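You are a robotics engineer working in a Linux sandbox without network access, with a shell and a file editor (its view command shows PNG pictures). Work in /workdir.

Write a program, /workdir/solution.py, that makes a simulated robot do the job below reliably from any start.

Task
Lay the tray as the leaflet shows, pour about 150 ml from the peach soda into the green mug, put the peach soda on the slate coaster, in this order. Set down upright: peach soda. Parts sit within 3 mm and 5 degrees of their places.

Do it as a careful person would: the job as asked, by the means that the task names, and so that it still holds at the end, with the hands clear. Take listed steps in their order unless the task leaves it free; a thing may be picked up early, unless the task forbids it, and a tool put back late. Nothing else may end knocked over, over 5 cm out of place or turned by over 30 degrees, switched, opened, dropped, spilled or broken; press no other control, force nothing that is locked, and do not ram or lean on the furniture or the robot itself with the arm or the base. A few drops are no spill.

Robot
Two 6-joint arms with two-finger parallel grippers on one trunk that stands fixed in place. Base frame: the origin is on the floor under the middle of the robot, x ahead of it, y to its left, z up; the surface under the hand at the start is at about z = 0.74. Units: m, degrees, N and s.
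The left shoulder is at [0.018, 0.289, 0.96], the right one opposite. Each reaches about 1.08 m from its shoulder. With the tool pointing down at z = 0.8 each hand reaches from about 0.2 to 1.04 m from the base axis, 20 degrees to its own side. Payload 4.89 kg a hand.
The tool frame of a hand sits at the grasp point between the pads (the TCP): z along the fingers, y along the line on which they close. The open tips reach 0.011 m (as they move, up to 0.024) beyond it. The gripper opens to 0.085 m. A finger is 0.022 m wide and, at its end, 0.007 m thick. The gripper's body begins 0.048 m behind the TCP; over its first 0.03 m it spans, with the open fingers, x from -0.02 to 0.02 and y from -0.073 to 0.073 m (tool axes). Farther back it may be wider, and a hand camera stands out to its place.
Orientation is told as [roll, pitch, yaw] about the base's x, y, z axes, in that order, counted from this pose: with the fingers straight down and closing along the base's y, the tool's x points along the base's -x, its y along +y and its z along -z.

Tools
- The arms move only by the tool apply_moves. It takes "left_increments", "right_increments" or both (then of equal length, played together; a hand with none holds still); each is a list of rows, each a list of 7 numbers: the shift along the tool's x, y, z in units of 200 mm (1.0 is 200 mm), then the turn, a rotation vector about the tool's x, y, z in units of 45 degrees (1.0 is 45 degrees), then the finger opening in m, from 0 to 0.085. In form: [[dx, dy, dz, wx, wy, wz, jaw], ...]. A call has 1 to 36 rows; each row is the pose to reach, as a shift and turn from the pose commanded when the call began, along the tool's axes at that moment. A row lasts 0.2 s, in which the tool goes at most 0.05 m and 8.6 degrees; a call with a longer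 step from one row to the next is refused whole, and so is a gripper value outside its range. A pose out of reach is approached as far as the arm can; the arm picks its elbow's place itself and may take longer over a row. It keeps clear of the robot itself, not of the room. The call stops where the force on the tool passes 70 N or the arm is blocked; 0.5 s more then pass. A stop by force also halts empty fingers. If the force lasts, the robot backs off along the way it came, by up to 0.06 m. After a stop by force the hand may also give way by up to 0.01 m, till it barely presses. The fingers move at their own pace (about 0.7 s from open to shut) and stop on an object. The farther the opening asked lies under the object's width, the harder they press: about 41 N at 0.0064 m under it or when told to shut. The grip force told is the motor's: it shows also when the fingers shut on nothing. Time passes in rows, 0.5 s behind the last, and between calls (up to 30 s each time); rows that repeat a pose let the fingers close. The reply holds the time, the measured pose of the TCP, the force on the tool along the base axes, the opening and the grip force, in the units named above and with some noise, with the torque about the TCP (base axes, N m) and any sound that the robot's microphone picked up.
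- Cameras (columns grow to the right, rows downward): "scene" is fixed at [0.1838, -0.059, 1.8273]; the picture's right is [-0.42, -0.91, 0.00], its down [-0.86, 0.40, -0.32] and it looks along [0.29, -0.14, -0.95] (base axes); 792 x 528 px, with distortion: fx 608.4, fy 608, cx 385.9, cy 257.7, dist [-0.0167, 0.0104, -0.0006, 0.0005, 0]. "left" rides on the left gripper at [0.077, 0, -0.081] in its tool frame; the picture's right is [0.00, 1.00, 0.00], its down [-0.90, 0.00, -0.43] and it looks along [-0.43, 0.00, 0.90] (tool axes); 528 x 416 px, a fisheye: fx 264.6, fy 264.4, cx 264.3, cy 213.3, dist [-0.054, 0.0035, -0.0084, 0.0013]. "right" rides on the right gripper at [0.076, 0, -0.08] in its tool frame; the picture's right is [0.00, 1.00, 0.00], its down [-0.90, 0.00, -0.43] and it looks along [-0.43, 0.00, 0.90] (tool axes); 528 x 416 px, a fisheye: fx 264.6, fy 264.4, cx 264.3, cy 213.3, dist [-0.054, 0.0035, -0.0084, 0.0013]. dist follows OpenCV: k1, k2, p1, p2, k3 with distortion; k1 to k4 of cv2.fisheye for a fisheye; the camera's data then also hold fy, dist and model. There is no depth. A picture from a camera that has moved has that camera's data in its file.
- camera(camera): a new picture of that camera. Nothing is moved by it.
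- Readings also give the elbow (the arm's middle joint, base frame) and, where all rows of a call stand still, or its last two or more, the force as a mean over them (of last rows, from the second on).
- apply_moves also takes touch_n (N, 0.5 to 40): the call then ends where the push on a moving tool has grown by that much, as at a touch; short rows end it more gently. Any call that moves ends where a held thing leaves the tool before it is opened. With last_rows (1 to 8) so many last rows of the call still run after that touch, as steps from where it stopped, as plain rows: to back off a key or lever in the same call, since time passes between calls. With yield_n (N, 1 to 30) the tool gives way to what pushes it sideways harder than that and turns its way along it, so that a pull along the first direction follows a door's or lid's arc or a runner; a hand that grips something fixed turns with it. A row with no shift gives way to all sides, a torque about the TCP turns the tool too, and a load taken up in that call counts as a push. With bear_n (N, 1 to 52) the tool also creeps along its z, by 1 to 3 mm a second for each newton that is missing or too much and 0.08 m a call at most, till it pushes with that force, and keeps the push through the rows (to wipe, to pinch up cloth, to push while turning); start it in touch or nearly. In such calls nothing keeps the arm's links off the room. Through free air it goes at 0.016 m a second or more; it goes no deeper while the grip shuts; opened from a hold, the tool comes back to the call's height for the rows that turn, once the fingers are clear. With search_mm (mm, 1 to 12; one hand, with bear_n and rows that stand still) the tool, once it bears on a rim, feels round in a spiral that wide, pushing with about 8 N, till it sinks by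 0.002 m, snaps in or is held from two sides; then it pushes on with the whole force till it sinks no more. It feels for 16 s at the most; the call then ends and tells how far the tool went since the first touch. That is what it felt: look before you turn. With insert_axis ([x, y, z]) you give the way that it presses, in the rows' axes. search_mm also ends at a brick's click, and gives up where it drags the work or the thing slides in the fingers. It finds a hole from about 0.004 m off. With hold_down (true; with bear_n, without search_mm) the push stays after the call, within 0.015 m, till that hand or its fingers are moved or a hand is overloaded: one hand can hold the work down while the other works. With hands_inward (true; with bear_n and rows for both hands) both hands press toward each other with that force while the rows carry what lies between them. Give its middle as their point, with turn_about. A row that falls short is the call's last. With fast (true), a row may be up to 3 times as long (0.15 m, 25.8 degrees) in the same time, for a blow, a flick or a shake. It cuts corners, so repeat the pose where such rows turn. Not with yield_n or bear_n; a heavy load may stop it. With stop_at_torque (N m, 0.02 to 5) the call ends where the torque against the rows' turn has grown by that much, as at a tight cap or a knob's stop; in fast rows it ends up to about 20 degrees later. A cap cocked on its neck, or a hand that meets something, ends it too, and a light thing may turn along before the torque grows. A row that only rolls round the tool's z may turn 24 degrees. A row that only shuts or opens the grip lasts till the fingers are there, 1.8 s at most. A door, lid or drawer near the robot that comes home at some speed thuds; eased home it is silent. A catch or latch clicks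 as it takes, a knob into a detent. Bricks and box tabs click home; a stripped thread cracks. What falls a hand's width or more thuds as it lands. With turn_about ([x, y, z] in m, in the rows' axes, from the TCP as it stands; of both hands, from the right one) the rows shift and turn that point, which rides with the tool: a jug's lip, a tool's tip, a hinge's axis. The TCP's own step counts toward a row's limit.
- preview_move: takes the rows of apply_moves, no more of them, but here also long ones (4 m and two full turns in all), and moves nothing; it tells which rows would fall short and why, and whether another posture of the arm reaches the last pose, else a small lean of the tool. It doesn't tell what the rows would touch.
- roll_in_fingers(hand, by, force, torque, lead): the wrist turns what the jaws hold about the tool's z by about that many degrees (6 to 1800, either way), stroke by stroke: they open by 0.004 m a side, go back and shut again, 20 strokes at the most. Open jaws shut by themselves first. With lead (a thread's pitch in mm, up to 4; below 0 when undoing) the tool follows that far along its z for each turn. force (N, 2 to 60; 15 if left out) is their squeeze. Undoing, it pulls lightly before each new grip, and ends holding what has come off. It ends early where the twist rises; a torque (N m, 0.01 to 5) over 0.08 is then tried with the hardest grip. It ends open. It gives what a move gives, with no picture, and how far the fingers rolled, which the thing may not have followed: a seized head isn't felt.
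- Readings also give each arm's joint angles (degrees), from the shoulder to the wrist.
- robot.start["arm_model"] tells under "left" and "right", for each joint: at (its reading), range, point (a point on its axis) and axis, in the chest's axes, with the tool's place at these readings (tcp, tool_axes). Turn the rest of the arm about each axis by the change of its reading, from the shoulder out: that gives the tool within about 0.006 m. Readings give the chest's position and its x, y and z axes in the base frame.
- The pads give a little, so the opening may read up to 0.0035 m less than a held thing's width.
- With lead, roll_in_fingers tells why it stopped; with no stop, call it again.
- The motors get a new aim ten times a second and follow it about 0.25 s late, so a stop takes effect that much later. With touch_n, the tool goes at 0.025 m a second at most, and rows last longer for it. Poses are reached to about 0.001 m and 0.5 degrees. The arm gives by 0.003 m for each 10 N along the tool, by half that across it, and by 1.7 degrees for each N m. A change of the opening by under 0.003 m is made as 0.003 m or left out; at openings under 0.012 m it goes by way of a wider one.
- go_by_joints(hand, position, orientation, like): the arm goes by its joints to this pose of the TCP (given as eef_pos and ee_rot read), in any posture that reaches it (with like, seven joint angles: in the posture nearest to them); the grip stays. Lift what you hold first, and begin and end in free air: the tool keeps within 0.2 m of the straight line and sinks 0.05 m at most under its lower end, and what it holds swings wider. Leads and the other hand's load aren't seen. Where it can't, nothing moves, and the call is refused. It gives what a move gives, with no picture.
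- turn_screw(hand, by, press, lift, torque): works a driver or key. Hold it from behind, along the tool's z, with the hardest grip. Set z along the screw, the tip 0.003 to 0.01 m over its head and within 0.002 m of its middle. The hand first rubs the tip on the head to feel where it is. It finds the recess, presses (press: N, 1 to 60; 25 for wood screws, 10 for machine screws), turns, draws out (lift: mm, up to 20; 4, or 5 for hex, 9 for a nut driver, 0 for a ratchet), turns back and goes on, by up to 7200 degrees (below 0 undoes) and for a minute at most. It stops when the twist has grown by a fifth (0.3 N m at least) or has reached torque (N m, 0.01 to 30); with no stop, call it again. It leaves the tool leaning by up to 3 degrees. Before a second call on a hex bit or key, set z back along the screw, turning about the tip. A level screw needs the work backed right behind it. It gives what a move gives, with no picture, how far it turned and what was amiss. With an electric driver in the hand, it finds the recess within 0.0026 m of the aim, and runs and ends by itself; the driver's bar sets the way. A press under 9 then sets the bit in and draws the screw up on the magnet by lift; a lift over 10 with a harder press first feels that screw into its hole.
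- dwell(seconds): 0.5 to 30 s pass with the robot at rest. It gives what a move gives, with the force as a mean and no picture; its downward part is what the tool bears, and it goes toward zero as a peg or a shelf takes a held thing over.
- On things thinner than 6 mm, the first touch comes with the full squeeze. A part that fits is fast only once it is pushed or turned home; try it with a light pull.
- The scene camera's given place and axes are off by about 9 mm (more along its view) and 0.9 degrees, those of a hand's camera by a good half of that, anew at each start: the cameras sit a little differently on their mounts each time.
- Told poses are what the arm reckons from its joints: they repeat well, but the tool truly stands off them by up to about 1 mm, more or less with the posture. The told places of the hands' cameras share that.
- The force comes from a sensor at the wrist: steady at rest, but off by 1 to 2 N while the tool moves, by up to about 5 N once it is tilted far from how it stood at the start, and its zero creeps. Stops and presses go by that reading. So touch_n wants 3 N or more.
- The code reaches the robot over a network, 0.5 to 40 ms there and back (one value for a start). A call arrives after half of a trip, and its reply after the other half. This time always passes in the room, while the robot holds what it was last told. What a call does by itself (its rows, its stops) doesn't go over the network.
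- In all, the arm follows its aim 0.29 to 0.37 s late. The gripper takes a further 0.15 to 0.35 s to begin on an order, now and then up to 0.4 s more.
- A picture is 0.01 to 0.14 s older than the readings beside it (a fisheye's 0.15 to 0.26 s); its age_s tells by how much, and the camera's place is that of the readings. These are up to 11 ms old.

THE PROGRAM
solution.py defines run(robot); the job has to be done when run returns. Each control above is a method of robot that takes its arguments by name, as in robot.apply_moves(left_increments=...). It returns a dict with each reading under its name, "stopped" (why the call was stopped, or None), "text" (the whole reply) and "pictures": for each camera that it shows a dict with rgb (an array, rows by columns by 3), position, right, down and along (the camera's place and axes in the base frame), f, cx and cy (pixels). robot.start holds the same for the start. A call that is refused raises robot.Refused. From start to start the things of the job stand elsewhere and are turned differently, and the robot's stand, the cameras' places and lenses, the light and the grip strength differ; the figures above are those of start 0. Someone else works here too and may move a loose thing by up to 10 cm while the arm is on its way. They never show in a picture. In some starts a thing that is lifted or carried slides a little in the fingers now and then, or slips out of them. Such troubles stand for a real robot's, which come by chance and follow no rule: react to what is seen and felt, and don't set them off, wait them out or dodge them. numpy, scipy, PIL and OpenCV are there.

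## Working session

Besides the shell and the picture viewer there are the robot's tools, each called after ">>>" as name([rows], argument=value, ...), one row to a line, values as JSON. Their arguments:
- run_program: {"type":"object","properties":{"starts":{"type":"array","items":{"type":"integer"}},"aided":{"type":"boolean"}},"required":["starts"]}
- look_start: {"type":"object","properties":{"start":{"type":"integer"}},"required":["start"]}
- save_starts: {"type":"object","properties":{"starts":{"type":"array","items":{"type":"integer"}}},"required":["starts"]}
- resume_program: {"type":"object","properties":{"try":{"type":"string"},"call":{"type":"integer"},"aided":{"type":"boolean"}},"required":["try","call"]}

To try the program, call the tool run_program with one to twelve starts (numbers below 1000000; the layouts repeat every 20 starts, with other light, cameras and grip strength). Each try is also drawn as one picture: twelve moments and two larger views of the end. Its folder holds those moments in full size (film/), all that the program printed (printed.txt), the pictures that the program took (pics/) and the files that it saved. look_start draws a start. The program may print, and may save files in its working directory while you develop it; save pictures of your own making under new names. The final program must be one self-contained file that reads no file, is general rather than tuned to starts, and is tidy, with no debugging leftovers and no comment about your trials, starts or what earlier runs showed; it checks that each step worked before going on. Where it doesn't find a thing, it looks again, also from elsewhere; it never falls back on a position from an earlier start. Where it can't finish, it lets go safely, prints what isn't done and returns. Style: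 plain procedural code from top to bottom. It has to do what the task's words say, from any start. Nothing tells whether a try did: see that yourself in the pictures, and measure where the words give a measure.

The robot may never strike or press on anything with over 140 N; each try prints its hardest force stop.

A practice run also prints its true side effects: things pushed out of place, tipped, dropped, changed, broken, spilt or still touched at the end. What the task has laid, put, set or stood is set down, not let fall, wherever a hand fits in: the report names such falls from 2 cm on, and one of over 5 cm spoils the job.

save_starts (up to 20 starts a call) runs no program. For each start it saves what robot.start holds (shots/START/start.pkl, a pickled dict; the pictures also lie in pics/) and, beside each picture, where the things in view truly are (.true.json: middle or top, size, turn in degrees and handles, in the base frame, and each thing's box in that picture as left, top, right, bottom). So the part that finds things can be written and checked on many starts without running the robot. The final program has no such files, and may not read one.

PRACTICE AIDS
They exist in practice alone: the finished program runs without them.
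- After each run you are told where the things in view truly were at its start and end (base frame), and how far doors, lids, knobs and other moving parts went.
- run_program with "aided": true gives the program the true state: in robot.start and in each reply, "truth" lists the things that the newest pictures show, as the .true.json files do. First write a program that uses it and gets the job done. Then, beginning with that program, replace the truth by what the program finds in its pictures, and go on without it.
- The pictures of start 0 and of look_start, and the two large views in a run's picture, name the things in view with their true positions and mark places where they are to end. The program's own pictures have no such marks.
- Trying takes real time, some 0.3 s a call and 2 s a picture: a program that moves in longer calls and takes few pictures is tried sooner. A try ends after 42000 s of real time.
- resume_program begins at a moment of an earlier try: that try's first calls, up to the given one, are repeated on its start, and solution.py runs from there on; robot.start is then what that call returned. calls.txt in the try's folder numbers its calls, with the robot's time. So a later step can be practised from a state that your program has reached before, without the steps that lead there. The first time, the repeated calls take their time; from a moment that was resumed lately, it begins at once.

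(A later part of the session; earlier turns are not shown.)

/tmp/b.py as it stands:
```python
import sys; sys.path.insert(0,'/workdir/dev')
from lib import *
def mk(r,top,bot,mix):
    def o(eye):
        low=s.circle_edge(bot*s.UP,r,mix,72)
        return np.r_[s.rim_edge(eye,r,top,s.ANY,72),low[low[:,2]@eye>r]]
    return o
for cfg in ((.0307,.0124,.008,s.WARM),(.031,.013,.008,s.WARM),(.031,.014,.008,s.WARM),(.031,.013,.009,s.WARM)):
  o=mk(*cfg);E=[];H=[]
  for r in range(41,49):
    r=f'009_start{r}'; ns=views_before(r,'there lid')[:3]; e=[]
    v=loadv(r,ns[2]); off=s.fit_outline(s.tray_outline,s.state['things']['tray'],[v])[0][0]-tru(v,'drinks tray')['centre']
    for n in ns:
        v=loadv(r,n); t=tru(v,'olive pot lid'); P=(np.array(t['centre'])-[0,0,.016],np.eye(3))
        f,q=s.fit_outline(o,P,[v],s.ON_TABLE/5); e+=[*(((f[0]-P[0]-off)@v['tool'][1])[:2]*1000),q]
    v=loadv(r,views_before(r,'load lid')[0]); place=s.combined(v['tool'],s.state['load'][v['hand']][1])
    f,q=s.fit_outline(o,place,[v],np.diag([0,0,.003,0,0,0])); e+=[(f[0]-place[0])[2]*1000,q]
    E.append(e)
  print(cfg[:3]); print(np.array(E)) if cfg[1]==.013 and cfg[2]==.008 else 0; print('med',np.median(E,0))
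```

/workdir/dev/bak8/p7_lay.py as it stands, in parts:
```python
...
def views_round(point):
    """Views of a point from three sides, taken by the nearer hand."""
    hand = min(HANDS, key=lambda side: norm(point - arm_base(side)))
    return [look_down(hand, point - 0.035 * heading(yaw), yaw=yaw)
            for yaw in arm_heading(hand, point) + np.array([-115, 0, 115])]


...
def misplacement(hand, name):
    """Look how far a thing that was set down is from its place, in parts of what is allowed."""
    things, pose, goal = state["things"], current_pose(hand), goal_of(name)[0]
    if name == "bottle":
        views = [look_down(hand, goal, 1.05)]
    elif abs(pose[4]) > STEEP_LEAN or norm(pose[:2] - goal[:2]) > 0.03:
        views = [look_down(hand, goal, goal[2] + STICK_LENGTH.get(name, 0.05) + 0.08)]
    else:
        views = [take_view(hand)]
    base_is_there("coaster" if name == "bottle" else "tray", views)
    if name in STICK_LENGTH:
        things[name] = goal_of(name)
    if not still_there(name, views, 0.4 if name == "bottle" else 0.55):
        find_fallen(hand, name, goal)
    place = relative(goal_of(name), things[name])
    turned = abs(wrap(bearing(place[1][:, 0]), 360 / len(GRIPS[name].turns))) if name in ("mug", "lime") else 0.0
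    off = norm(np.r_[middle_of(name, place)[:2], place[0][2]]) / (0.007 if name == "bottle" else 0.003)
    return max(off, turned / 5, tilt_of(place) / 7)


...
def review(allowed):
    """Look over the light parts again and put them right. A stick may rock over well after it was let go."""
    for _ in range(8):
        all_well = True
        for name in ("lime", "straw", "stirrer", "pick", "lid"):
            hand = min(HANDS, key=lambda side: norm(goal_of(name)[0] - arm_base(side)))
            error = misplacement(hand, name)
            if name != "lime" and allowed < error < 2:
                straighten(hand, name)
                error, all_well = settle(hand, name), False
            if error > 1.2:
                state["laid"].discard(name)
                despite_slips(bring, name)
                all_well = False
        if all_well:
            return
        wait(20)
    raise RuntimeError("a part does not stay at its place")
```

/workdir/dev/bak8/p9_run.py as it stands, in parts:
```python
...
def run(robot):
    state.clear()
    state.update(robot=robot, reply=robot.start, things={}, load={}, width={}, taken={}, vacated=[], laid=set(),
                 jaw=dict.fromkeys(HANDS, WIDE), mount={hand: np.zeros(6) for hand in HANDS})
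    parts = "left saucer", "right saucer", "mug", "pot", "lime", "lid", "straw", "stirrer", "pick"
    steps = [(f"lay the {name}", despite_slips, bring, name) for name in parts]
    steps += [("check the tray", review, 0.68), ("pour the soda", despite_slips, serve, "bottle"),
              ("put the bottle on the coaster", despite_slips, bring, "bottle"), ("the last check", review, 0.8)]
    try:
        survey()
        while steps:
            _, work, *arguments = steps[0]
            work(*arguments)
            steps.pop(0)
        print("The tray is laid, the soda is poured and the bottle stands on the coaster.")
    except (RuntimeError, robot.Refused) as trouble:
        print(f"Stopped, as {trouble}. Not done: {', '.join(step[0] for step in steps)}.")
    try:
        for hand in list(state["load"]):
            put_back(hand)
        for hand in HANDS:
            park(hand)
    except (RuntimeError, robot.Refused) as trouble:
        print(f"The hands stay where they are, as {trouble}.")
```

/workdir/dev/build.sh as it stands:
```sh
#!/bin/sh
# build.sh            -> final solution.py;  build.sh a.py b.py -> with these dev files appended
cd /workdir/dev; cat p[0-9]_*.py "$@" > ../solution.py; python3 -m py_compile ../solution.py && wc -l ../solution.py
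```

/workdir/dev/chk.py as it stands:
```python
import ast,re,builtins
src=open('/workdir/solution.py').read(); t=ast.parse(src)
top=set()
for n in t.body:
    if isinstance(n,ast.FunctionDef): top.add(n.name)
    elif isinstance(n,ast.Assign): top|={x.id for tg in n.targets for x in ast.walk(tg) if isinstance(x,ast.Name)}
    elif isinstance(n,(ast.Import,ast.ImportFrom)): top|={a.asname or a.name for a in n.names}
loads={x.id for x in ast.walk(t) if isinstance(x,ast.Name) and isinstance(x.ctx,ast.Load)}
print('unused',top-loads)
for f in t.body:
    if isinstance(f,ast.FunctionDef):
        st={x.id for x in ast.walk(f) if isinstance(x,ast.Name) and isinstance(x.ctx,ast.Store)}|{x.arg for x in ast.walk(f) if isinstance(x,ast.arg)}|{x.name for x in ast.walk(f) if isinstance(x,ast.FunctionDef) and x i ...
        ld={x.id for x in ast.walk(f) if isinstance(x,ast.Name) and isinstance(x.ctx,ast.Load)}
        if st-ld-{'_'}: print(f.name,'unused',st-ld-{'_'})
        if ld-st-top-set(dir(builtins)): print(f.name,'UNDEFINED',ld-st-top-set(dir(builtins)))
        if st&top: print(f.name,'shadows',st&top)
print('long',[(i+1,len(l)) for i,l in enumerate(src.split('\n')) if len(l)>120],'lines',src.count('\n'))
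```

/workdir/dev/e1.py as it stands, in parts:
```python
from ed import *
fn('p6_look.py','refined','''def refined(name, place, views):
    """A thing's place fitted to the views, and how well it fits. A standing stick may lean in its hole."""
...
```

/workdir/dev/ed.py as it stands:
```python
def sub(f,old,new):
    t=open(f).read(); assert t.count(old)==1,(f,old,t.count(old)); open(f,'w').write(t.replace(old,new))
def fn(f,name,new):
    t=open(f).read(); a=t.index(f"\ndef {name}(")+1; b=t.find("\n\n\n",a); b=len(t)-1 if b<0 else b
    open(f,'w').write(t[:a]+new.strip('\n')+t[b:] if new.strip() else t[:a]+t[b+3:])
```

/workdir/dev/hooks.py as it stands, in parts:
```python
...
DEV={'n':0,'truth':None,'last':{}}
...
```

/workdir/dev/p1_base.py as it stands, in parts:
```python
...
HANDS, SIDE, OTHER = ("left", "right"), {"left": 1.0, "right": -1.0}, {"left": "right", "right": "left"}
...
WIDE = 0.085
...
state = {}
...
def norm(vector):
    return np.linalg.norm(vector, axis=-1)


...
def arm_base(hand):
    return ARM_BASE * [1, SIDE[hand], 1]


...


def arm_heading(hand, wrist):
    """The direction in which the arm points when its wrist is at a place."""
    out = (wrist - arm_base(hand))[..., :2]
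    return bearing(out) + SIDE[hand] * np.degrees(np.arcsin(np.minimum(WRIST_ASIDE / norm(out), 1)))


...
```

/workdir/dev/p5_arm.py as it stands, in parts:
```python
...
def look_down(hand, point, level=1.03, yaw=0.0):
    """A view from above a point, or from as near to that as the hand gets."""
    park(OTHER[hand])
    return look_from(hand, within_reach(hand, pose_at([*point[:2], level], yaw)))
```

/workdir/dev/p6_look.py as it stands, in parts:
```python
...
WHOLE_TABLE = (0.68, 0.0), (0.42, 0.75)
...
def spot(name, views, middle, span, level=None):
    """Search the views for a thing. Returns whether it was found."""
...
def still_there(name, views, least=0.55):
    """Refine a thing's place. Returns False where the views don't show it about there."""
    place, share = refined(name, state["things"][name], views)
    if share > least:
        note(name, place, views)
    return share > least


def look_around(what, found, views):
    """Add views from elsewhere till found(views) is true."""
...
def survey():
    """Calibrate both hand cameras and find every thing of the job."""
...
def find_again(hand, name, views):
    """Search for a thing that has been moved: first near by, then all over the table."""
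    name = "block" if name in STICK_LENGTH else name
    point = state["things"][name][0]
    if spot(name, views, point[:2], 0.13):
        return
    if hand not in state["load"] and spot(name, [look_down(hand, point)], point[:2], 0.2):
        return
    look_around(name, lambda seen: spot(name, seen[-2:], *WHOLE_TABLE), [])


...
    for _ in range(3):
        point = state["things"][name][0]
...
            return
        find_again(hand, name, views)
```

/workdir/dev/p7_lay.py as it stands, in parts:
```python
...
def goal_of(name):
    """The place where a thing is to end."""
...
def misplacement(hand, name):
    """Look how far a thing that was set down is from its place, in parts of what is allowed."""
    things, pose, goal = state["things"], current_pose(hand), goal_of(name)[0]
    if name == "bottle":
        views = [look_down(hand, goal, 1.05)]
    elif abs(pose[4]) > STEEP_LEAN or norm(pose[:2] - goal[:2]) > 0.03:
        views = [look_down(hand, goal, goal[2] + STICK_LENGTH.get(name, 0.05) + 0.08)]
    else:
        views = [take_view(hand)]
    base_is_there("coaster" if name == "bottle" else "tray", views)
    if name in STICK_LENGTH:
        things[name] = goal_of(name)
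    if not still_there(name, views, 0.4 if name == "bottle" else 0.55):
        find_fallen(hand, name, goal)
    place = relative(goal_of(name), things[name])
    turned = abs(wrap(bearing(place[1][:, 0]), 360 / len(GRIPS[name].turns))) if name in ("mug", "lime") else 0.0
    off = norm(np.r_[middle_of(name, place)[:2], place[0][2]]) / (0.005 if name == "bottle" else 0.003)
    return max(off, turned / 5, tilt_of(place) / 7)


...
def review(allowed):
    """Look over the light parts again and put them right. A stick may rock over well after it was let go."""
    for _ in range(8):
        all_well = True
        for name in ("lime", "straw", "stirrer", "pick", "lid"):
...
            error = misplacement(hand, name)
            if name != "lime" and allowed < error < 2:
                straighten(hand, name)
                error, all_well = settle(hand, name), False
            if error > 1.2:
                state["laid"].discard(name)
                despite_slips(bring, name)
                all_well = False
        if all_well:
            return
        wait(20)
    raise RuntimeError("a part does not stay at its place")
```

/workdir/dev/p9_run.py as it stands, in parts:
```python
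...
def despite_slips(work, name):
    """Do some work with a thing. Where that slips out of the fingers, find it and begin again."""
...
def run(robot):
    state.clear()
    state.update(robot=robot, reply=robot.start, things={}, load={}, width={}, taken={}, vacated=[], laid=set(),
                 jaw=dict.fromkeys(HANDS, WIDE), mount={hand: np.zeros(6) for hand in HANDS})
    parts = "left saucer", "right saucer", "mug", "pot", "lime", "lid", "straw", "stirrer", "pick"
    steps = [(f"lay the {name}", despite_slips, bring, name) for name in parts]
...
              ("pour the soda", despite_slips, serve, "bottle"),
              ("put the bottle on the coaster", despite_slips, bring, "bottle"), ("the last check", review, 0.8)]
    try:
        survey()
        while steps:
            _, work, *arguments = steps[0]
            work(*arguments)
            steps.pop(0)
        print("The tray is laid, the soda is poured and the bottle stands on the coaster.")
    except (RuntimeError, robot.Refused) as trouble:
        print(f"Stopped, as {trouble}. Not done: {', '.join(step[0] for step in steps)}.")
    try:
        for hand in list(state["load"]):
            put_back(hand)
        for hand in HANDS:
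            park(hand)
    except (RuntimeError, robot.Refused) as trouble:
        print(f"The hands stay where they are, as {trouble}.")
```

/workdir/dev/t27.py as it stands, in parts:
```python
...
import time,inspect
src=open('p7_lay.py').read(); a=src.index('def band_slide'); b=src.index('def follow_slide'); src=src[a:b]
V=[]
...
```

View /tmp/a1.png

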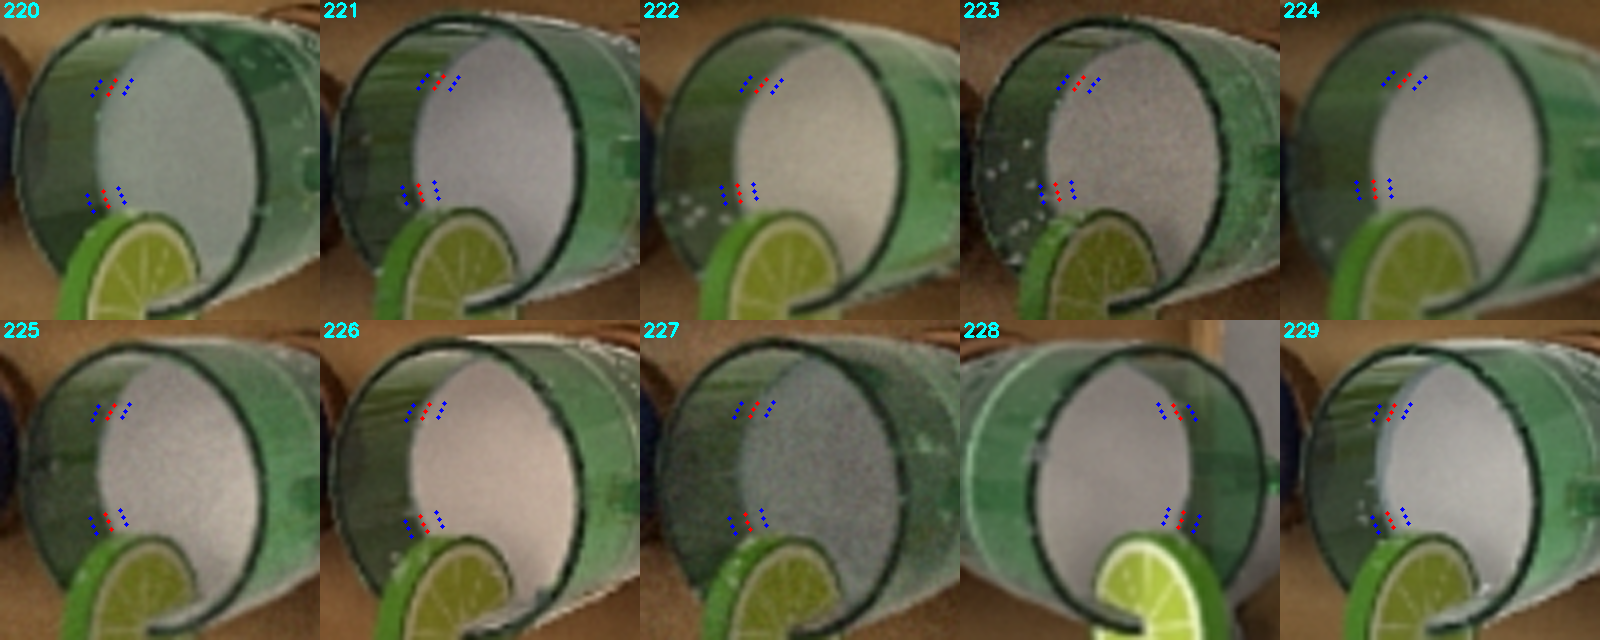

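```bash
cd /workdir/dev; python3 - <<'E'
from ed import *
sub('p6_look.py','''    look_around(name, lambda seen: spot(name, seen[-2:], *WHOLE_TABLE), [])
''','''    look_around(name, lambda seen: spot(name, seen[-2:], *WHOLE_TABLE), [])


def look_closely(name):
    """Refine a thing's place with a camera right above it."""
    for _ in range(3):
        point = state["things"][name][0]
        hand = nearer_hand(point)
        views = [look_down(hand, point + 0.06 * X)]
        if still_there(name, views):
            return
        find_again(hand, name, views)
''')
sub('p1_base.py','''def arm_heading(''','''def nearer_hand(point):
    return min(HANDS, key=lambda hand: norm(point - arm_base(hand)))


def arm_heading(''')
sub('p7_lay.py','''    hand = min(HANDS, key=lambda side: norm(point - arm_base(side)))
''','''    hand = nearer_hand(point)
''')
sub('p7_lay.py','''hand = min(HANDS, key=lambda side: norm(goal_of(name)[0] - arm_base(side)))''','''hand = nearer_hand(goal_of(name)[0])''')
sub('p7_lay.py','''(0.007 if name == "bottle" else 0.003)''','''(0.005 if name == "bottle" else 0.003)''')
sub('p9_run.py','''    steps += [("check the tray", review, 0.68), ("pour the soda", despite_slips, serve, "bottle"),
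''','''    steps += [("check the tray", review, 0.68), ("look at the coaster", look_closely, "coaster"),
              ("pour the soda", despite_slips, serve, "bottle"),
''')
E
cat > x17.py <<'E'

# ======== dev: only survey, coaster, bottle onto the coaster
def run(robot):
    state.clear()
    state.update(robot=robot, reply=robot.start, things={}, load={}, width={}, taken={}, vacated=[], laid=set(),
                 jaw=dict.fromkeys(HANDS, WIDE), mount={hand: np.zeros(6) for hand in HANDS})
    survey(); print('survey',state['things']['coaster'][0]*1000)
    look_closely('coaster'); print('close',state['things']['coaster'][0]*1000,round(DEV['q'],2))
    despite_slips(bring,'bottle'); print('bottle',state['things']['bottle'][0]*1000)
E
./build.sh hooks.py x17.py
```

```text
2036 ../solution.py
```

>>> run_program(starts=[221,228,131,133,173,229], aided=true)

```text
start 221: the program ran to its end; ended at 73 s after 35 calls; force stops 0; side effects: none; picture: runs/037_start221/film.png
truly, at the start (base frame, m): cork saucer middle [0.432, 0.07, 0.748], turned -115.0 degrees; cork saucer middle [0.701, -0.287, 0.748], turned -147.0 degrees; green mug middle [0.544, 0.219, 0.784], turned 95.0 degrees; lime slice middle [0.612, 0.369, 0.78], turned -2.0 degrees; olive pot middle [0.464, -0.138, 0.765], turned 138.0 degrees; olive pot lid middle [0.565, -0.297, 0.756], turned -97.0 degrees; steel straw middle [0.667, 0.171, 0.826], turned -110.0 degrees; stirrer middle [0.7, 0.265, 0.816], turned -110.0 degrees; olive pick middle [0.683, 0.218, 0.792], turned -110.0 degrees; peach soda middle [0.536, -0.417, 0.847], turned -114.0 degrees; slate coaster top [0.71, -0.457, 0.748], turned -108.0 degrees
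truly, at the end (base frame, m): cork saucer middle [0.432, 0.07, 0.748], turned -115.0 degrees; cork saucer middle [0.701, -0.287, 0.748], turned -147.0 degrees; green mug middle [0.544, 0.219, 0.784], turned 95.0 degrees; lime slice middle [0.612, 0.369, 0.78], turned -2.0 degrees; olive pot middle [0.464, -0.138, 0.765], turned 138.0 degrees; olive pot lid middle [0.565, -0.297, 0.756], turned -97.0 degrees; steel straw middle [0.667, 0.171, 0.826], turned -110.0 degrees; stirrer middle [0.7, 0.265, 0.816], turned -110.0 degrees; olive pick middle [0.683, 0.218, 0.792], turned -110.0 degrees; peach soda middle [0.713, -0.456, 0.855], turned -93.0 degrees; slate coaster top [0.71, -0.457, 0.748], turned -108.0 degrees; slate coaster middle [0.71, -0.457, 0.744], turned -108.0 degrees; bottle cap middle [0.485, -0.534, 0.748], turned -159.0 degrees
survey [ 710.9 -456.5  740. ]
close [ 710.9 -456.8  740. ] 1.0
bottle [ 713.3 -457.1  748.1]

start 228: the program ran to its end; ended at 81 s after 37 calls; force stops 0; side effects: none; picture: runs/037_start228/film.png
truly, at the start (base frame, m): cork saucer middle [0.661, 0.484, 0.748], turned -9.0 degrees; cork saucer middle [0.366, -0.151, 0.748], turned 125.0 degrees; green mug middle [0.37, 0.212, 0.784], turned 105.0 degrees; lime slice middle [0.415, 0.339, 0.78], turned 29.0 degrees; olive pot middle [0.609, -0.183, 0.765], turned 120.0 degrees; olive pot lid middle [0.653, -0.342, 0.756], turned 175.0 degrees; steel straw middle [0.604, 0.27, 0.826], turned -62.0 degrees; stirrer middle [0.556, 0.358, 0.816], turned -62.0 degrees; olive pick middle [0.58, 0.314, 0.792], turned -62.0 degrees; peach soda middle [0.377, -0.294, 0.847], turned 45.0 degrees; slate coaster top [0.522, -0.358, 0.748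], turned 83.0 degrees; drinks tray middle [0.54, 0.05, 0.76], turned -90.0 degrees; straw block middle [0.58, 0.314, 0.758], turned -62.0 degrees; garnish dish middle [0.446, 0.357, 0.76], turned -61.0 degrees; leaflet middle [0.848, 0.094, 0.873], turned -74.0 degrees; slate coaster middle [0.522, -0.358, 0.744], turned 83.0 degrees
truly, at the end (base frame, m): cork saucer middle [0.661, 0.484, 0.748], turned -9.0 degrees; cork saucer middle [0.366, -0.151, 0.748], turned 125.0 degrees; green mug middle [0.37, 0.212, 0.784], turned 105.0 degrees; lime slice middle [0.415, 0.339, 0.78], turned 29.0 degrees; olive pot middle [0.609, -0.183, 0.765], turned 120.0 degrees; olive pot lid middle [0.653, -0.342, 0.756], turned 175.0 degrees; steel straw middle [0.604, 0.27, 0.826], turned -62.0 degrees; stirrer middle [0.556, 0.358, 0.816], turned -62.0 degrees; olive pick middle [0.58, 0.314, 0.792], turned -62.0 degrees; peach soda middle [0.522, -0.359, 0.855], turned 107.0 degrees; slate coaster top [0.522, -0.358, 0.748], turned 83.0 degrees; slate coaster middle [0.522, -0.358, 0.744], turned 83.0 degrees; bottle cap middle [0.359, -0.418, 0.748], turned 164.0 degrees; short slat middle [0.345, -0.99, 0.765], turned -90.0 degrees; short slat middle [0.405, -0.99, 0.765], turned -90.0 degrees
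survey [ 520.6 -356.3  740. ]
close [ 521.8 -356.7  740. ] 1.0
bottle [ 522.1 -358.8  748.1]

start 131: the program ran to its end; ended at 77 s after 35 calls; force stops 0; side effects: none; picture: runs/037_start131/film.png
truly, at the start (base frame, m): cork saucer middle [0.562, 0.313, 0.748], turned 47.0 degrees; cork saucer middle [0.462, -0.203, 0.748], turned 170.0 degrees; green mug middle [0.866, 0.396, 0.784], turned 60.0 degrees; lime slice middle [0.475, 0.493, 0.78], turned -29.0 degrees; olive pot middle [0.654, -0.227, 0.765], turned -43.0 degrees; olive pot lid middle [0.511, -0.412, 0.756], turned -64.0 degrees; steel straw middle [0.66, 0.3, 0.826], turned -91.0 degrees; stirrer middle [0.662, 0.4, 0.816], turned -91.0 degrees; olive pick middle [0.661, 0.35, 0.792], turned -91.0 degrees; peach soda middle [0.467, 0.07, 0.847], turned -53.0 degrees; slate coaster top [0.691, -0.359, 0.748], turned 162.0 degrees; straw block middle [0.661, 0.35, 0.758], turned -91.0 degrees; garnish dish middle [0.506, 0.476, 0.76], turned -119.0 degrees
truly, at the end (base frame, m): cork saucer middle [0.562, 0.313, 0.748], turned 47.0 degrees; cork saucer middle [0.462, -0.203, 0.748], turned 170.0 degrees; green mug middle [0.866, 0.396, 0.784], turned 60.0 degrees; lime slice middle [0.475, 0.493, 0.78], turned -29.0 degrees; olive pot middle [0.654, -0.227, 0.765], turned -43.0 degrees; olive pot lid middle [0.511, -0.412, 0.756], turned -64.0 degrees; steel straw middle [0.66, 0.3, 0.826], turned -91.0 degrees; stirrer middle [0.662, 0.4, 0.816], turned -91.0 degrees; olive pick middle [0.661, 0.35, 0.792], turned -91.0 degrees; peach soda middle [0.691, -0.359, 0.855], turned -103.0 degrees; slate coaster top [0.691, -0.359, 0.748], turned 162.0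 degrees; slate coaster middle [0.691, -0.359, 0.744], turned 162.0 degrees; bottle cap middle [0.572, -0.293, 0.748], turned -164.0 degrees; garnish dish middle [0.506, 0.476, 0.76], turned -119.0 degrees
survey [ 687.5 -356.6  740. ]
close [ 689.8 -357.9  740. ] 1.0
bottle [ 690.6 -358.2  748.1]

start 133: the program ran to its end; ended at 73 s after 35 calls; force stops 0; side effects: none; picture: runs/037_start133/film.png
truly, at the start (base frame, m): cork saucer middle [0.496, 0.312, 0.748], turned 175.0 degrees; cork saucer middle [0.455, -0.048, 0.748], turned -4.0 degrees; green mug middle [0.625, 0.389, 0.784], turned 76.0 degrees; lime slice middle [0.468, 0.423, 0.78], turned 21.0 degrees; olive pot middle [0.593, -0.192, 0.765], turned -171.0 degrees; olive pot lid middle [0.771, -0.246, 0.756], turned -90.0 degrees; steel straw middle [0.745, 0.293, 0.826], turned -87.0 degrees; stirrer middle [0.74, 0.393, 0.816], turned -87.0 degrees; olive pick middle [0.742, 0.343, 0.792], turned -87.0 degrees; peach soda middle [0.546, -0.37, 0.847], turned -175.0 degrees; slate coaster top [0.704, -0.363, 0.748], turned -96.0 degrees
truly, at the end (base frame, m): cork saucer middle [0.496, 0.312, 0.748], turned 175.0 degrees; cork saucer middle [0.455, -0.048, 0.748], turned -4.0 degrees; green mug middle [0.625, 0.389, 0.784], turned 76.0 degrees; lime slice middle [0.468, 0.423, 0.78], turned 21.0 degrees; olive pot middle [0.593, -0.192, 0.765], turned -171.0 degrees; olive pot lid middle [0.771, -0.246, 0.756], turned -90.0 degrees; steel straw middle [0.745, 0.293, 0.826], turned -87.0 degrees; stirrer middle [0.74, 0.393, 0.816], turned -87.0 degrees; olive pick middle [0.742, 0.343, 0.792], turned -87.0 degrees; peach soda middle [0.705, -0.364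, 0.855], turned -161.0 degrees; slate coaster top [0.704, -0.363, 0.748], turned -96.0 degrees; slate coaster middle [0.704, -0.363, 0.744], turned -96.0 degrees; bottle cap middle [0.426, -0.396, 0.748], turned 168.0 degrees
survey [ 701.1 -361.2  740. ]
close [ 703.  -362.8  740. ] 1.0
bottle [ 704.2 -363.1  748.1]

start 173: the program ran to its end; ended at 72 s after 35 calls; force stops 0; side effects: none; picture: runs/037_start173/film.png
truly, at the start (base frame, m): cork saucer middle [0.496, 0.312, 0.748], turned 175.0 degrees; cork saucer middle [0.455, -0.048, 0.748], turned -4.0 degrees; green mug middle [0.625, 0.389, 0.784], turned 76.0 degrees; lime slice middle [0.468, 0.423, 0.78], turned 21.0 degrees; olive pot middle [0.593, -0.192, 0.765], turned -171.0 degrees; olive pot lid middle [0.771, -0.246, 0.756], turned -90.0 degrees; steel straw middle [0.745, 0.293, 0.826], turned -87.0 degrees; stirrer middle [0.74, 0.393, 0.816], turned -87.0 degrees; olive pick middle [0.742, 0.343, 0.792], turned -87.0 degrees; peach soda middle [0.546, -0.37, 0.847], turned -175.0 degrees; slate coaster top [0.704, -0.363, 0.748], turned -96.0 degrees; drinks tray middle [0.64, 0.05, 0.76], turned -90.0 degrees
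truly, at the end (base frame, m): cork saucer middle [0.496, 0.312, 0.748], turned 175.0 degrees; cork saucer middle [0.455, -0.048, 0.748], turned -4.0 degrees; green mug middle [0.625, 0.389, 0.784], turned 76.0 degrees; lime slice middle [0.468, 0.423, 0.78], turned 21.0 degrees; olive pot middle [0.593, -0.192, 0.765], turned -171.0 degrees; olive pot lid middle [0.771, -0.246, 0.756], turned -90.0 degrees; steel straw middle [0.745, 0.293, 0.826], turned -87.0 degrees; stirrer middle [0.74, 0.393, 0.816], turned -87.0 degrees; olive pick middle [0.742, 0.343, 0.792], turned -87.0 degrees; peach soda middle [0.705, -0.364, 0.855], turned -167.0 degrees; slate coaster top [0.704, -0.363, 0.748], turned -96.0 degrees; slate coaster middle [0.704, -0.363, 0.744], turned -96.0 degrees; bottle cap middle [0.426, -0.396, 0.748], turned 168.0 degrees
survey [ 701.3 -363.9  740. ]
close [ 703.2 -364.   740. ] 1.0
bottle [ 704.1 -364.4  748.1]

start 229: the program ran to its end; ended at 73 s after 35 calls; force stops 0; side effects: none; picture: runs/037_start229/film.png
truly, at the start (base frame, m): cork saucer middle [0.648, 0.286, 0.748], turned -101.0 degrees; cork saucer middle [0.698, -0.229, 0.748], turned 125.0 degrees; green mug middle [0.75, 0.432, 0.784], turned 105.0 degrees; lime slice middle [0.534, 0.463, 0.78], turned 17.0 degrees; olive pot middle [0.557, -0.014, 0.765], turned -97.0 degrees; olive pot lid middle [0.909, -0.202, 0.756], turned -121.0 degrees; steel straw middle [0.847, 0.257, 0.826], turned -101.0 degrees; stirrer middle [0.867, 0.355, 0.816], turned -101.0 degrees; olive pick middle [0.857, 0.306, 0.792], turned -101.0 degrees; peach soda middle [0.653, -0.349, 0.847], turned -41.0 degrees; slate coaster top [0.887, -0.338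, 0.748], turned -79.0 degrees
truly, at the end (base frame, m): cork saucer middle [0.648, 0.286, 0.748], turned -101.0 degrees; cork saucer middle [0.698, -0.229, 0.748], turned 125.0 degrees; green mug middle [0.75, 0.432, 0.784], turned 105.0 degrees; lime slice middle [0.534, 0.463, 0.78], turned 17.0 degrees; olive pot middle [0.557, -0.014, 0.765], turned -97.0 degrees; olive pot lid middle [0.909, -0.202, 0.756], turned -121.0 degrees; steel straw middle [0.847, 0.257, 0.826], turned -101.0 degrees; stirrer middle [0.867, 0.355, 0.816], turned -101.0 degrees; olive pick middle [0.857, 0.306, 0.792], turned -101.0 degrees; peach soda middle [0.888, -0.337, 0.855], turned -37.0 degrees; slate coaster top [0.887, -0.338, 0.748], turned -79.0 degrees; slate coaster middle [0.887, -0.338, 0.744], turned -79.0 degrees; bottle cap middle [0.676, -0.455, 0.748], turned -175.0 degrees
survey [ 885.7 -336.3  740. ]
close [ 886.7 -337.7  740. ] 1.0
bottle [ 887.5 -336.9  748.1]
```

```bash
cd /workdir/dev && ./build.sh && python3 chk.py; mkdir -p bak9 && cp p[0-9]_*.py bak9/; md5sum ../solution.py; grep -n "open(\|pickle\|truth\|import " ../solution.py
```

```text
1957 ../solution.py
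unused {'run'}
pads_outline unused {'eye'}
run UNDEFINED {'trouble'}
long [] lines 1957
1b5f01e2f2f191f70dd8e820659ef83b  ../solution.py
10:from collections import namedtuple
12:import cv2
13:import numpy as np
14:from scipy.optimize import least_squares
15:from scipy.spatial.distance import cdist
16:from scipy.spatial.transform import Rotation
1369:            lay_in_the_open(name)
1487:def lay_in_the_open(name):
```

>>> run_program(starts=[230,231,232,233,234,235,236,237,238,239])

```text
start 230: the program ran to its end; ended at 451 s after 271 calls; force stops 0; side effects: none; picture: runs/038_start230/film.png
truly, at the start (base frame, m): cork saucer middle [0.368, 0.151, 0.748], turned 154.0 degrees; cork saucer middle [0.347, -0.059, 0.748], turned -174.0 degrees; green mug middle [0.387, 0.266, 0.784], turned -2.0 degrees; lime slice middle [0.373, 0.364, 0.78], turned 36.0 degrees; olive pot middle [0.476, -0.429, 0.765], turned 44.0 degrees; olive pot lid middle [0.579, -0.257, 0.756], turned 28.0 degrees; steel straw middle [0.671, 0.245, 0.826], turned -73.0 degrees; stirrer middle [0.643, 0.341, 0.816], turned -73.0 degrees; olive pick middle [0.657, 0.293, 0.792], turned -73.0 degrees; peach soda middle [0.477, -0.317, 0.847], turned -68.0 degrees; slate coaster top [0.619, -0.386, 0.748], turned -69.0 degrees; straw block middle [0.657, 0.293, 0.758], turned -73.0 degrees
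truly, at the end (base frame, m): cork saucer middle [0.523, 0.072, 0.757], turned 124.0 degrees; cork saucer middle [0.522, -0.072, 0.757], turned -158.0 degrees; green mug middle [0.522, 0.089, 0.797], turned 90.0 degrees; lime slice middle [0.557, 0.071, 0.841], turned 0.0 degrees; olive pot middle [0.523, -0.072, 0.778], turned 15.0 degrees; olive pot lid middle [0.523, -0.073, 0.811], turned 103.0 degrees; steel straw middle [0.601, 0.129, 0.835], turned -90.0 degrees; stirrer middle [0.601, -0.001, 0.825], turned -45.0 degrees; olive pick middle [0.601, -0.129, 0.801], turned -106.0 degrees; peach soda middle [0.621, -0.386, 0.855], turned -152.0 degrees; slate coaster top [0.619, -0.386, 0.748], turned -69.0 degrees; bottle cap middle [0.364, -0.463, 0.748], turned 174.0 degrees
About 143 ml are in the mug.
The tray is laid, the soda is poured and the bottle stands on the coaster.

start 231: the program ran to its end; ended at 471 s after 281 calls; force stops 0; side effects: none; picture: runs/038_start231/film.png
truly, at the start (base frame, m): cork saucer middle [0.562, 0.312, 0.748], turned 47.0 degrees; cork saucer middle [0.462, -0.203, 0.748], turned 170.0 degrees; green mug middle [0.867, 0.396, 0.784], turned 60.0 degrees; lime slice middle [0.475, 0.493, 0.78], turned -29.0 degrees; olive pot middle [0.654, -0.227, 0.765], turned -43.0 degrees; olive pot lid middle [0.511, -0.412, 0.756], turned -64.0 degrees; steel straw middle [0.661, 0.3, 0.826], turned -91.0 degrees; stirrer middle [0.662, 0.4, 0.816], turned -91.0 degrees; olive pick middle [0.661, 0.35, 0.792], turned -91.0 degrees; peach soda middle [0.467, 0.07, 0.847], turned -53.0 degrees; slate coaster top [0.69, -0.359, 0.748], turned 162.0 degrees; bottle cap middle [0.571, -0.294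, 0.748], turned -164.0 degrees
truly, at the end (base frame, m): cork saucer middle [0.622, 0.122, 0.757], turned 17.0 degrees; cork saucer middle [0.623, -0.022, 0.757], turned -174.0 degrees; green mug middle [0.621, 0.139, 0.797], turned 90.0 degrees; lime slice middle [0.656, 0.122, 0.841], turned 0.0 degrees; olive pot middle [0.623, -0.023, 0.778], turned -32.0 degrees; olive pot lid middle [0.623, -0.024, 0.811], turned -32.0 degrees; steel straw middle [0.701, 0.18, 0.835], turned -75.0 degrees; stirrer middle [0.701, 0.05, 0.825], turned 180.0 degrees; olive pick middle [0.701, -0.08, 0.801], turned -121.0 degrees; peach soda middle [0.691, -0.359, 0.855], turned -105.0 degrees; slate coaster top [0.69, -0.359, 0.748], turned 162.0 degrees; garnish dish middle [0.506, 0.476, 0.76], turned -119.0 degrees
About 150 ml are in the mug.
The tray is laid, the soda is poured and the bottle stands on the coaster.

start 232: the program ran to its end; ended at 505 s after 309 calls; force stops 0; side effects: none; picture: runs/038_start232/film.png
truly, at the start (base frame, m): cork saucer middle [0.622, 0.633, 0.748], turned -175.0 degrees; cork saucer middle [0.508, 0.143, 0.748], turned -69.0 degrees; green mug middle [0.668, 0.407, 0.784], turned 138.0 degrees; lime slice middle [0.484, 0.477, 0.78], turned -24.0 degrees; olive pot middle [0.491, -0.096, 0.765], turned 96.0 degrees; olive pot lid middle [0.702, -0.066, 0.756], turned 101.0 degrees; steel straw middle [0.878, 0.391, 0.826], turned -94.0 degrees; stirrer middle [0.886, 0.49, 0.816], turned -94.0 degrees; olive pick middle [0.882, 0.441, 0.792], turned -94.0 degrees; peach soda middle [0.543, -0.282, 0.847], turned 59.0 degrees; slate coaster top [0.704, -0.237, 0.748], turned -56.0 degrees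; garnish dish middle [0.517, 0.463, 0.76], turned -114.0 degrees; slate coaster middle [0.704, -0.237, 0.744], turned -56.0 degrees; drinks tray middle [0.69, 0.15, 0.76], turned -90.0 degrees
truly, at the end (base frame, m): cork saucer middle [0.673, 0.222, 0.757], turned -174.0 degrees; cork saucer middle [0.672, 0.078, 0.757], turned -84.0 degrees; green mug middle [0.674, 0.24, 0.797], turned 90.0 degrees; lime slice middle [0.708, 0.223, 0.841], turned 0.0 degrees; olive pot middle [0.673, 0.079, 0.778], turned 95.0 degrees; olive pot lid middle [0.672, 0.079, 0.811], turned 49.0 degrees; steel straw middle [0.751, 0.279, 0.835], turned -75.0 degrees; stirrer middle [0.751, 0.15, 0.825], turned 180.0 degrees; olive pick middle [0.751, 0.02, 0.801], turned -120.0 degrees; peach soda middle [0.704, -0.236, 0.855], turned 74.0 degrees; slate coaster top [0.704, -0.237, 0.748], turned -56.0 degrees; short slat middle [0.495, -0.89, 0.765], turned -90.0 degrees; short slat middle [0.555, -0.89, 0.765], turned -90.0 degrees; garnish dish middle [0.517, 0.463, 0.76], turned -114.0 degrees
About 150 ml are in the mug.
The tray is laid, the soda is poured and the bottle stands on the coaster.

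start 233: the program ran to its end; ended at 458 s after 295 calls; force stops 0; side effects: none; picture: runs/038_start233/film.png
truly, at the start (base frame, m): cork saucer middle [0.497, 0.312, 0.748], turned 175.0 degrees; cork saucer middle [0.455, -0.049, 0.748], turned -4.0 degrees; green mug middle [0.625, 0.389, 0.784], turned 76.0 degrees; lime slice middle [0.469, 0.423, 0.78], turned 21.0 degrees; olive pot middle [0.593, -0.193, 0.765], turned -171.0 degrees; olive pot lid middle [0.771, -0.246, 0.756], turned -90.0 degrees; steel straw middle [0.745, 0.293, 0.826], turned -87.0 degrees; stirrer middle [0.74, 0.393, 0.816], turned -87.0 degrees; olive pick middle [0.743, 0.343, 0.792], turned -87.0 degrees; peach soda middle [0.546, -0.37, 0.847], turned -175.0 degrees; slate coaster top [0.704, -0.364, 0.748], turned -96.0 degrees; garnish dish middle [0.502, 0.436, 0.76], turned -69.0 degrees
truly, at the end (base frame, m): cork saucer middle [0.623, 0.123, 0.757], turned 114.0 degrees; cork saucer middle [0.623, -0.022, 0.757], turned 14.0 degrees; green mug middle [0.623, 0.139, 0.797], turned 90.0 degrees; lime slice middle [0.658, 0.123, 0.841], turned 0.0 degrees; olive pot middle [0.623, -0.021, 0.778], turned -141.0 degrees; olive pot lid middle [0.622, -0.021, 0.811], turned -79.0 degrees; steel straw middle [0.701, 0.18, 0.835], turned -75.0 degrees; stirrer middle [0.701, 0.049, 0.825], turned 180.0 degrees; olive pick middle [0.701, -0.08, 0.801], turned -121.0 degrees; peach soda middle [0.706, -0.363, 0.855], turned -150.0 degrees; slate coaster top [0.704, -0.364, 0.748], turned -96.0 degrees
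About 149 ml are in the mug.
The tray is laid, the soda is poured and the bottle stands on the coaster.

start 234: the program ran to its end; ended at 438 s after 267 calls; force stops 0; side effects: none; picture: runs/038_start234/film.png
truly, at the start (base frame, m): cork saucer middle [0.473, 0.14, 0.748], turned 52.0 degrees; cork saucer middle [0.477, -0.255, 0.748], turned 17.0 degrees; green mug middle [0.642, 0.314, 0.784], turned 107.0 degrees; lime slice middle [0.438, 0.402, 0.78], turned -1.0 degrees; olive pot middle [0.583, -0.251, 0.765], turned -121.0 degrees; olive pot lid middle [0.775, -0.222, 0.756], turned 139.0 degrees; steel straw middle [0.755, 0.25, 0.826], turned -117.0 degrees; stirrer middle [0.8, 0.339, 0.816], turned -117.0 degrees; olive pick middle [0.777, 0.295, 0.792], turned -117.0 degrees; peach soda middle [0.462, -0.409, 0.847], turned -12.0 degrees; slate coaster top [0.713, -0.381, 0.748], turned 101.0 degrees; garnish dish middle [0.473, 0.401, 0.76], turned -91.0 degrees; straw block middle [0.777, 0.295, 0.758], turned -117.0 degrees
truly, at the end (base frame, m): cork saucer middle [0.623, 0.072, 0.757], turned 37.0 degrees; cork saucer middle [0.622, -0.072, 0.757], turned 17.0 degrees; green mug middle [0.623, 0.089, 0.797], turned 90.0 degrees; lime slice middle [0.658, 0.072, 0.841], turned 0.0 degrees; olive pot middle [0.623, -0.072, 0.778], turned -107.0 degrees; olive pot lid middle [0.622, -0.072, 0.811], turned 140.0 degrees; steel straw middle [0.701, 0.13, 0.835], turned -135.0 degrees; stirrer middle [0.7, 0.0, 0.825], turned 180.0 degrees; olive pick middle [0.701, -0.13, 0.801], turned -150.0 degrees; peach soda middle [0.714, -0.382, 0.855], turned -78.0 degrees; slate coaster top [0.713, -0.381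, 0.748], turned 101.0 degrees; bottle cap middle [0.465, -0.494, 0.748], turned 163.0 degrees
About 156 ml are in the mug.
The tray is laid, the soda is poured and the bottle stands on the coaster.

start 235: the program ran to its end; ended at 505 s after 297 calls; force stops 0; side effects: none; picture: runs/038_start235/film.png
truly, at the start (base frame, m): cork saucer middle [0.561, 0.116, 0.748], turned 70.0 degrees; cork saucer middle [0.573, -0.213, 0.748], turned -1.0 degrees; green mug middle [0.693, 0.273, 0.784], turned 151.0 degrees; lime slice middle [0.52, 0.354, 0.78], turned -9.0 degrees; olive pot middle [0.546, -0.368, 0.765], turned 10.0 degrees; olive pot lid middle [0.839, -0.222, 0.756], turned -149.0 degrees; steel straw middle [0.857, 0.214, 0.826], turned -59.0 degrees; stirrer middle [0.805, 0.3, 0.816], turned -59.0 degrees; olive pick middle [0.831, 0.257, 0.792], turned -59.0 degrees; peach soda middle [0.775, -0.458, 0.847], turned -81.0 degrees; slate coaster top [0.688, -0.279, 0.748], turned -93.0 degrees; garnish dish middle [0.555, 0.348, 0.76], turned -99.0 degrees; straw block middle [0.831, 0.257, 0.758], turned -59.0 degrees; slate coaster middle [0.688, -0.279, 0.744], turned -93.0 degrees
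truly, at the end (base frame, m): cork saucer middle [0.723, 0.072, 0.757], turned 70.0 degrees; cork saucer middle [0.724, -0.073, 0.757], turned -6.0 degrees; green mug middle [0.723, 0.088, 0.797], turned 89.0 degrees; lime slice middle [0.758, 0.071, 0.841], turned 0.0 degrees; olive pot middle [0.723, -0.073, 0.778], turned 47.0 degrees; olive pot lid middle [0.723, -0.073, 0.811], turned -82.0 degrees; steel straw middle [0.801, 0.129, 0.835], turned -75.0 degrees; stirrer middle [0.801, 0.0, 0.825], turned -45.0 degrees; olive pick middle [0.801, -0.13, 0.801], turned -90.0 degrees; peach soda middle [0.69, -0.28, 0.855], turned -72.0 degrees; slate coaster top [0.688, -0.279, 0.748], turned -93.0 degrees
The right saucer slipped out of the fingers.
About 150 ml are in the mug.
The tray is laid, the soda is poured and the bottle stands on the coaster.

start 236: the program ran to its end; ended at 488 s after 284 calls; force stops 0; side effects: none; picture: runs/038_start236/film.png
truly, at the start (base frame, m): cork saucer middle [0.743, 0.361, 0.748], turned -4.0 degrees; cork saucer middle [0.509, 0.089, 0.748], turned -167.0 degrees; green mug middle [0.71, 0.545, 0.784], turned -135.0 degrees; lime slice middle [0.468, 0.455, 0.78], turned -10.0 degrees; olive pot middle [0.647, -0.187, 0.765], turned 144.0 degrees; olive pot lid middle [0.746, -0.166, 0.756], turned 71.0 degrees; steel straw middle [0.849, 0.365, 0.826], turned -105.0 degrees; stirrer middle [0.875, 0.461, 0.816], turned -105.0 degrees; olive pick middle [0.862, 0.413, 0.792], turned -105.0 degrees; peach soda middle [0.635, -0.333, 0.847], turned -170.0 degrees; slate coaster top [0.84, -0.301, 0.748], turned -87.0 degrees; garnish dish middle [0.503, 0.448, 0.76], turned -100.0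 degrees
truly, at the end (base frame, m): cork saucer middle [0.674, 0.171, 0.757], turned -50.0 degrees; cork saucer middle [0.673, 0.028, 0.757], turned -167.0 degrees; green mug middle [0.674, 0.187, 0.797], turned 90.0 degrees; lime slice middle [0.709, 0.169, 0.841], turned 0.0 degrees; olive pot middle [0.673, 0.027, 0.778], turned 144.0 degrees; olive pot lid middle [0.673, 0.027, 0.811], turned 71.0 degrees; steel straw middle [0.751, 0.229, 0.835], turned -105.0 degrees; stirrer middle [0.751, 0.101, 0.825], turned -179.0 degrees; olive pick middle [0.751, -0.03, 0.801], turned -135.0 degrees; peach soda middle [0.842, -0.301, 0.855], turned -161.0 degrees; slate coaster top [0.84, -0.301, 0.748], turned -87.0 degrees; short slat middle [0.495, -0.94, 0.765], turned -90.0 degrees
About 145 ml are in the mug.
The tray is laid, the soda is poured and the bottle stands on the coaster.

start 237: the program ran to its end; ended at 462 s after 282 calls; force stops 0; side effects: none; picture: runs/038_start237/film.png
truly, at the start (base frame, m): cork saucer middle [0.729, 0.448, 0.748], turned 87.0 degrees; cork saucer middle [0.518, -0.159, 0.748], turned 135.0 degrees; green mug middle [0.555, 0.333, 0.784], turned 98.0 degrees; lime slice middle [0.491, 0.473, 0.78], turned 15.0 degrees; olive pot middle [0.522, 0.011, 0.765], turned -83.0 degrees; olive pot lid middle [0.846, -0.239, 0.756], turned -6.0 degrees; steel straw middle [0.852, 0.284, 0.826], turned -78.0 degrees; stirrer middle [0.83, 0.382, 0.816], turned -78.0 degrees; olive pick middle [0.841, 0.333, 0.792], turned -78.0 degrees; peach soda middle [0.711, -0.184, 0.847], turned 114.0 degrees; slate coaster top [0.692, -0.332, 0.748], turned -86.0 degrees; garnish dish middle [0.525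, 0.483, 0.76], turned -75.0 degrees
truly, at the end (base frame, m): cork saucer middle [0.673, 0.173, 0.757], turned 41.0 degrees; cork saucer middle [0.672, 0.028, 0.757], turned 150.0 degrees; green mug middle [0.672, 0.19, 0.797], turned 90.0 degrees; lime slice middle [0.707, 0.173, 0.841], turned 0.0 degrees; olive pot middle [0.672, 0.028, 0.778], turned -89.0 degrees; olive pot lid middle [0.672, 0.028, 0.811], turned 10.0 degrees; steel straw middle [0.751, 0.231, 0.835], turned -75.0 degrees; stirrer middle [0.75, 0.1, 0.825], turned -30.0 degrees; olive pick middle [0.75, -0.03, 0.801], turned -90.0 degrees; peach soda middle [0.694, -0.334, 0.855], turned 106.0 degrees; slate coaster top [0.692, -0.332, 0.748], turned -86.0 degrees; short slat middle [0.495, -0.94, 0.765], turned -90.0 degrees; garnish dish middle [0.525, 0.483, 0.76], turned -75.0 degrees
About 148 ml are in the mug.
The tray is laid, the soda is poured and the bottle stands on the coaster.

start 238: the program ran to its end; ended at 434 s after 285 calls; force stops 0; side effects: none; picture: runs/038_start238/film.png
truly, at the start (base frame, m): cork saucer middle [0.47, 0.184, 0.748], turned -139.0 degrees; cork saucer middle [0.468, -0.099, 0.748], turned -115.0 degrees; green mug middle [0.651, 0.237, 0.784], turned 100.0 degrees; lime slice middle [0.44, 0.38, 0.78], turned -10.0 degrees; olive pot middle [0.52, -0.261, 0.765], turned 139.0 degrees; olive pot lid middle [0.752, -0.289, 0.756], turned -133.0 degrees; steel straw middle [0.844, 0.238, 0.826], turned -79.0 degrees; stirrer middle [0.826, 0.336, 0.816], turned -79.0 degrees; olive pick middle [0.835, 0.287, 0.792], turned -79.0 degrees; peach soda middle [0.547, -0.392, 0.847], turned 88.0 degrees; slate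 coaster top [0.679, -0.414, 0.748], turned -100.0 degrees; garnish dish middle [0.475, 0.374, 0.76], turned -100.0 degrees; drinks tray middle [0.64, 0.0, 0.76], turned -90.0 degrees
truly, at the end (base frame, m): cork saucer middle [0.623, 0.071, 0.757], turned -154.0 degrees; cork saucer middle [0.623, -0.073, 0.757], turned -115.0 degrees; green mug middle [0.623, 0.089, 0.797], turned 90.0 degrees; lime slice middle [0.658, 0.071, 0.841], turned 0.0 degrees; olive pot middle [0.622, -0.072, 0.778], turned 150.0 degrees; olive pot lid middle [0.623, -0.072, 0.811], turned -123.0 degrees; steel straw middle [0.701, 0.13, 0.835], turned -90.0 degrees; stirrer middle [0.701, 0.0, 0.825], turned -45.0 degrees; olive pick middle [0.701, -0.13, 0.801], turned -105.0 degrees; peach soda middle [0.681, -0.414, 0.855], turned 105.0 degrees; slate coaster top [0.679, -0.414, 0.748], turned -100.0 degrees; bottle cap middle [0.443, -0.483, 0.748], turned 180.0 degrees
About 160 ml are in the mug.
The tray is laid, the soda is poured and the bottle stands on the coaster.

start 239: the program ran to its end; ended at 515 s after 302 calls; force stops 0; side effects: none; picture: runs/038_start239/film.png
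truly, at the start (base frame, m): cork saucer middle [0.533, 0.249, 0.748], turned -64.0 degrees; cork saucer middle [0.625, -0.181, 0.748], turned -91.0 degrees; green mug middle [0.67, 0.345, 0.784], turned -3.0 degrees; lime slice middle [0.509, 0.447, 0.78], turned 4.0 degrees; olive pot middle [0.483, -0.068, 0.765], turned -74.0 degrees; olive pot lid middle [0.753, -0.123, 0.756], turned -112.0 degrees; steel straw middle [0.838, 0.379, 0.826], turned -88.0 degrees; stirrer middle [0.834, 0.479, 0.816], turned -88.0 degrees; olive pick middle [0.836, 0.429, 0.792], turned -88.0 degrees; peach soda middle [0.477, -0.263, 0.847], turned -98.0 degrees; slate coaster top [0.818, -0.287, 0.748], turned -148.0 degrees; garnish dish middle [0.544, 0.45, 0.76], turned -86.0 degrees; bottle cap middle [0.497, -0.352, 0.748], turned 178.0 degrees
truly, at the end (base frame, m): cork saucer middle [0.673, 0.173, 0.757], turned -94.0 degrees; cork saucer middle [0.674, 0.028, 0.757], turned -26.0 degrees; green mug middle [0.675, 0.189, 0.797], turned 90.0 degrees; lime slice middle [0.71, 0.172, 0.841], turned -1.0 degrees; olive pot middle [0.674, 0.028, 0.778], turned -75.0 degrees; olive pot lid middle [0.674, 0.029, 0.811], turned -155.0 degrees; steel straw middle [0.751, 0.23, 0.835], turned -91.0 degrees; stirrer middle [0.751, 0.1, 0.825], turned 179.0 degrees; olive pick middle [0.751, -0.03, 0.801], turned -120.0 degrees; peach soda middle [0.82, -0.287, 0.855], turned -170.0 degrees; slate coaster top [0.818, -0.287, 0.748], turned -148.0 degrees; short slat middle [0.495, -0.94, 0.765], turned -90.0 degrees
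About 151 ml are in the mug.
The tray is laid, the soda is poured and the bottle stands on the coaster.
```

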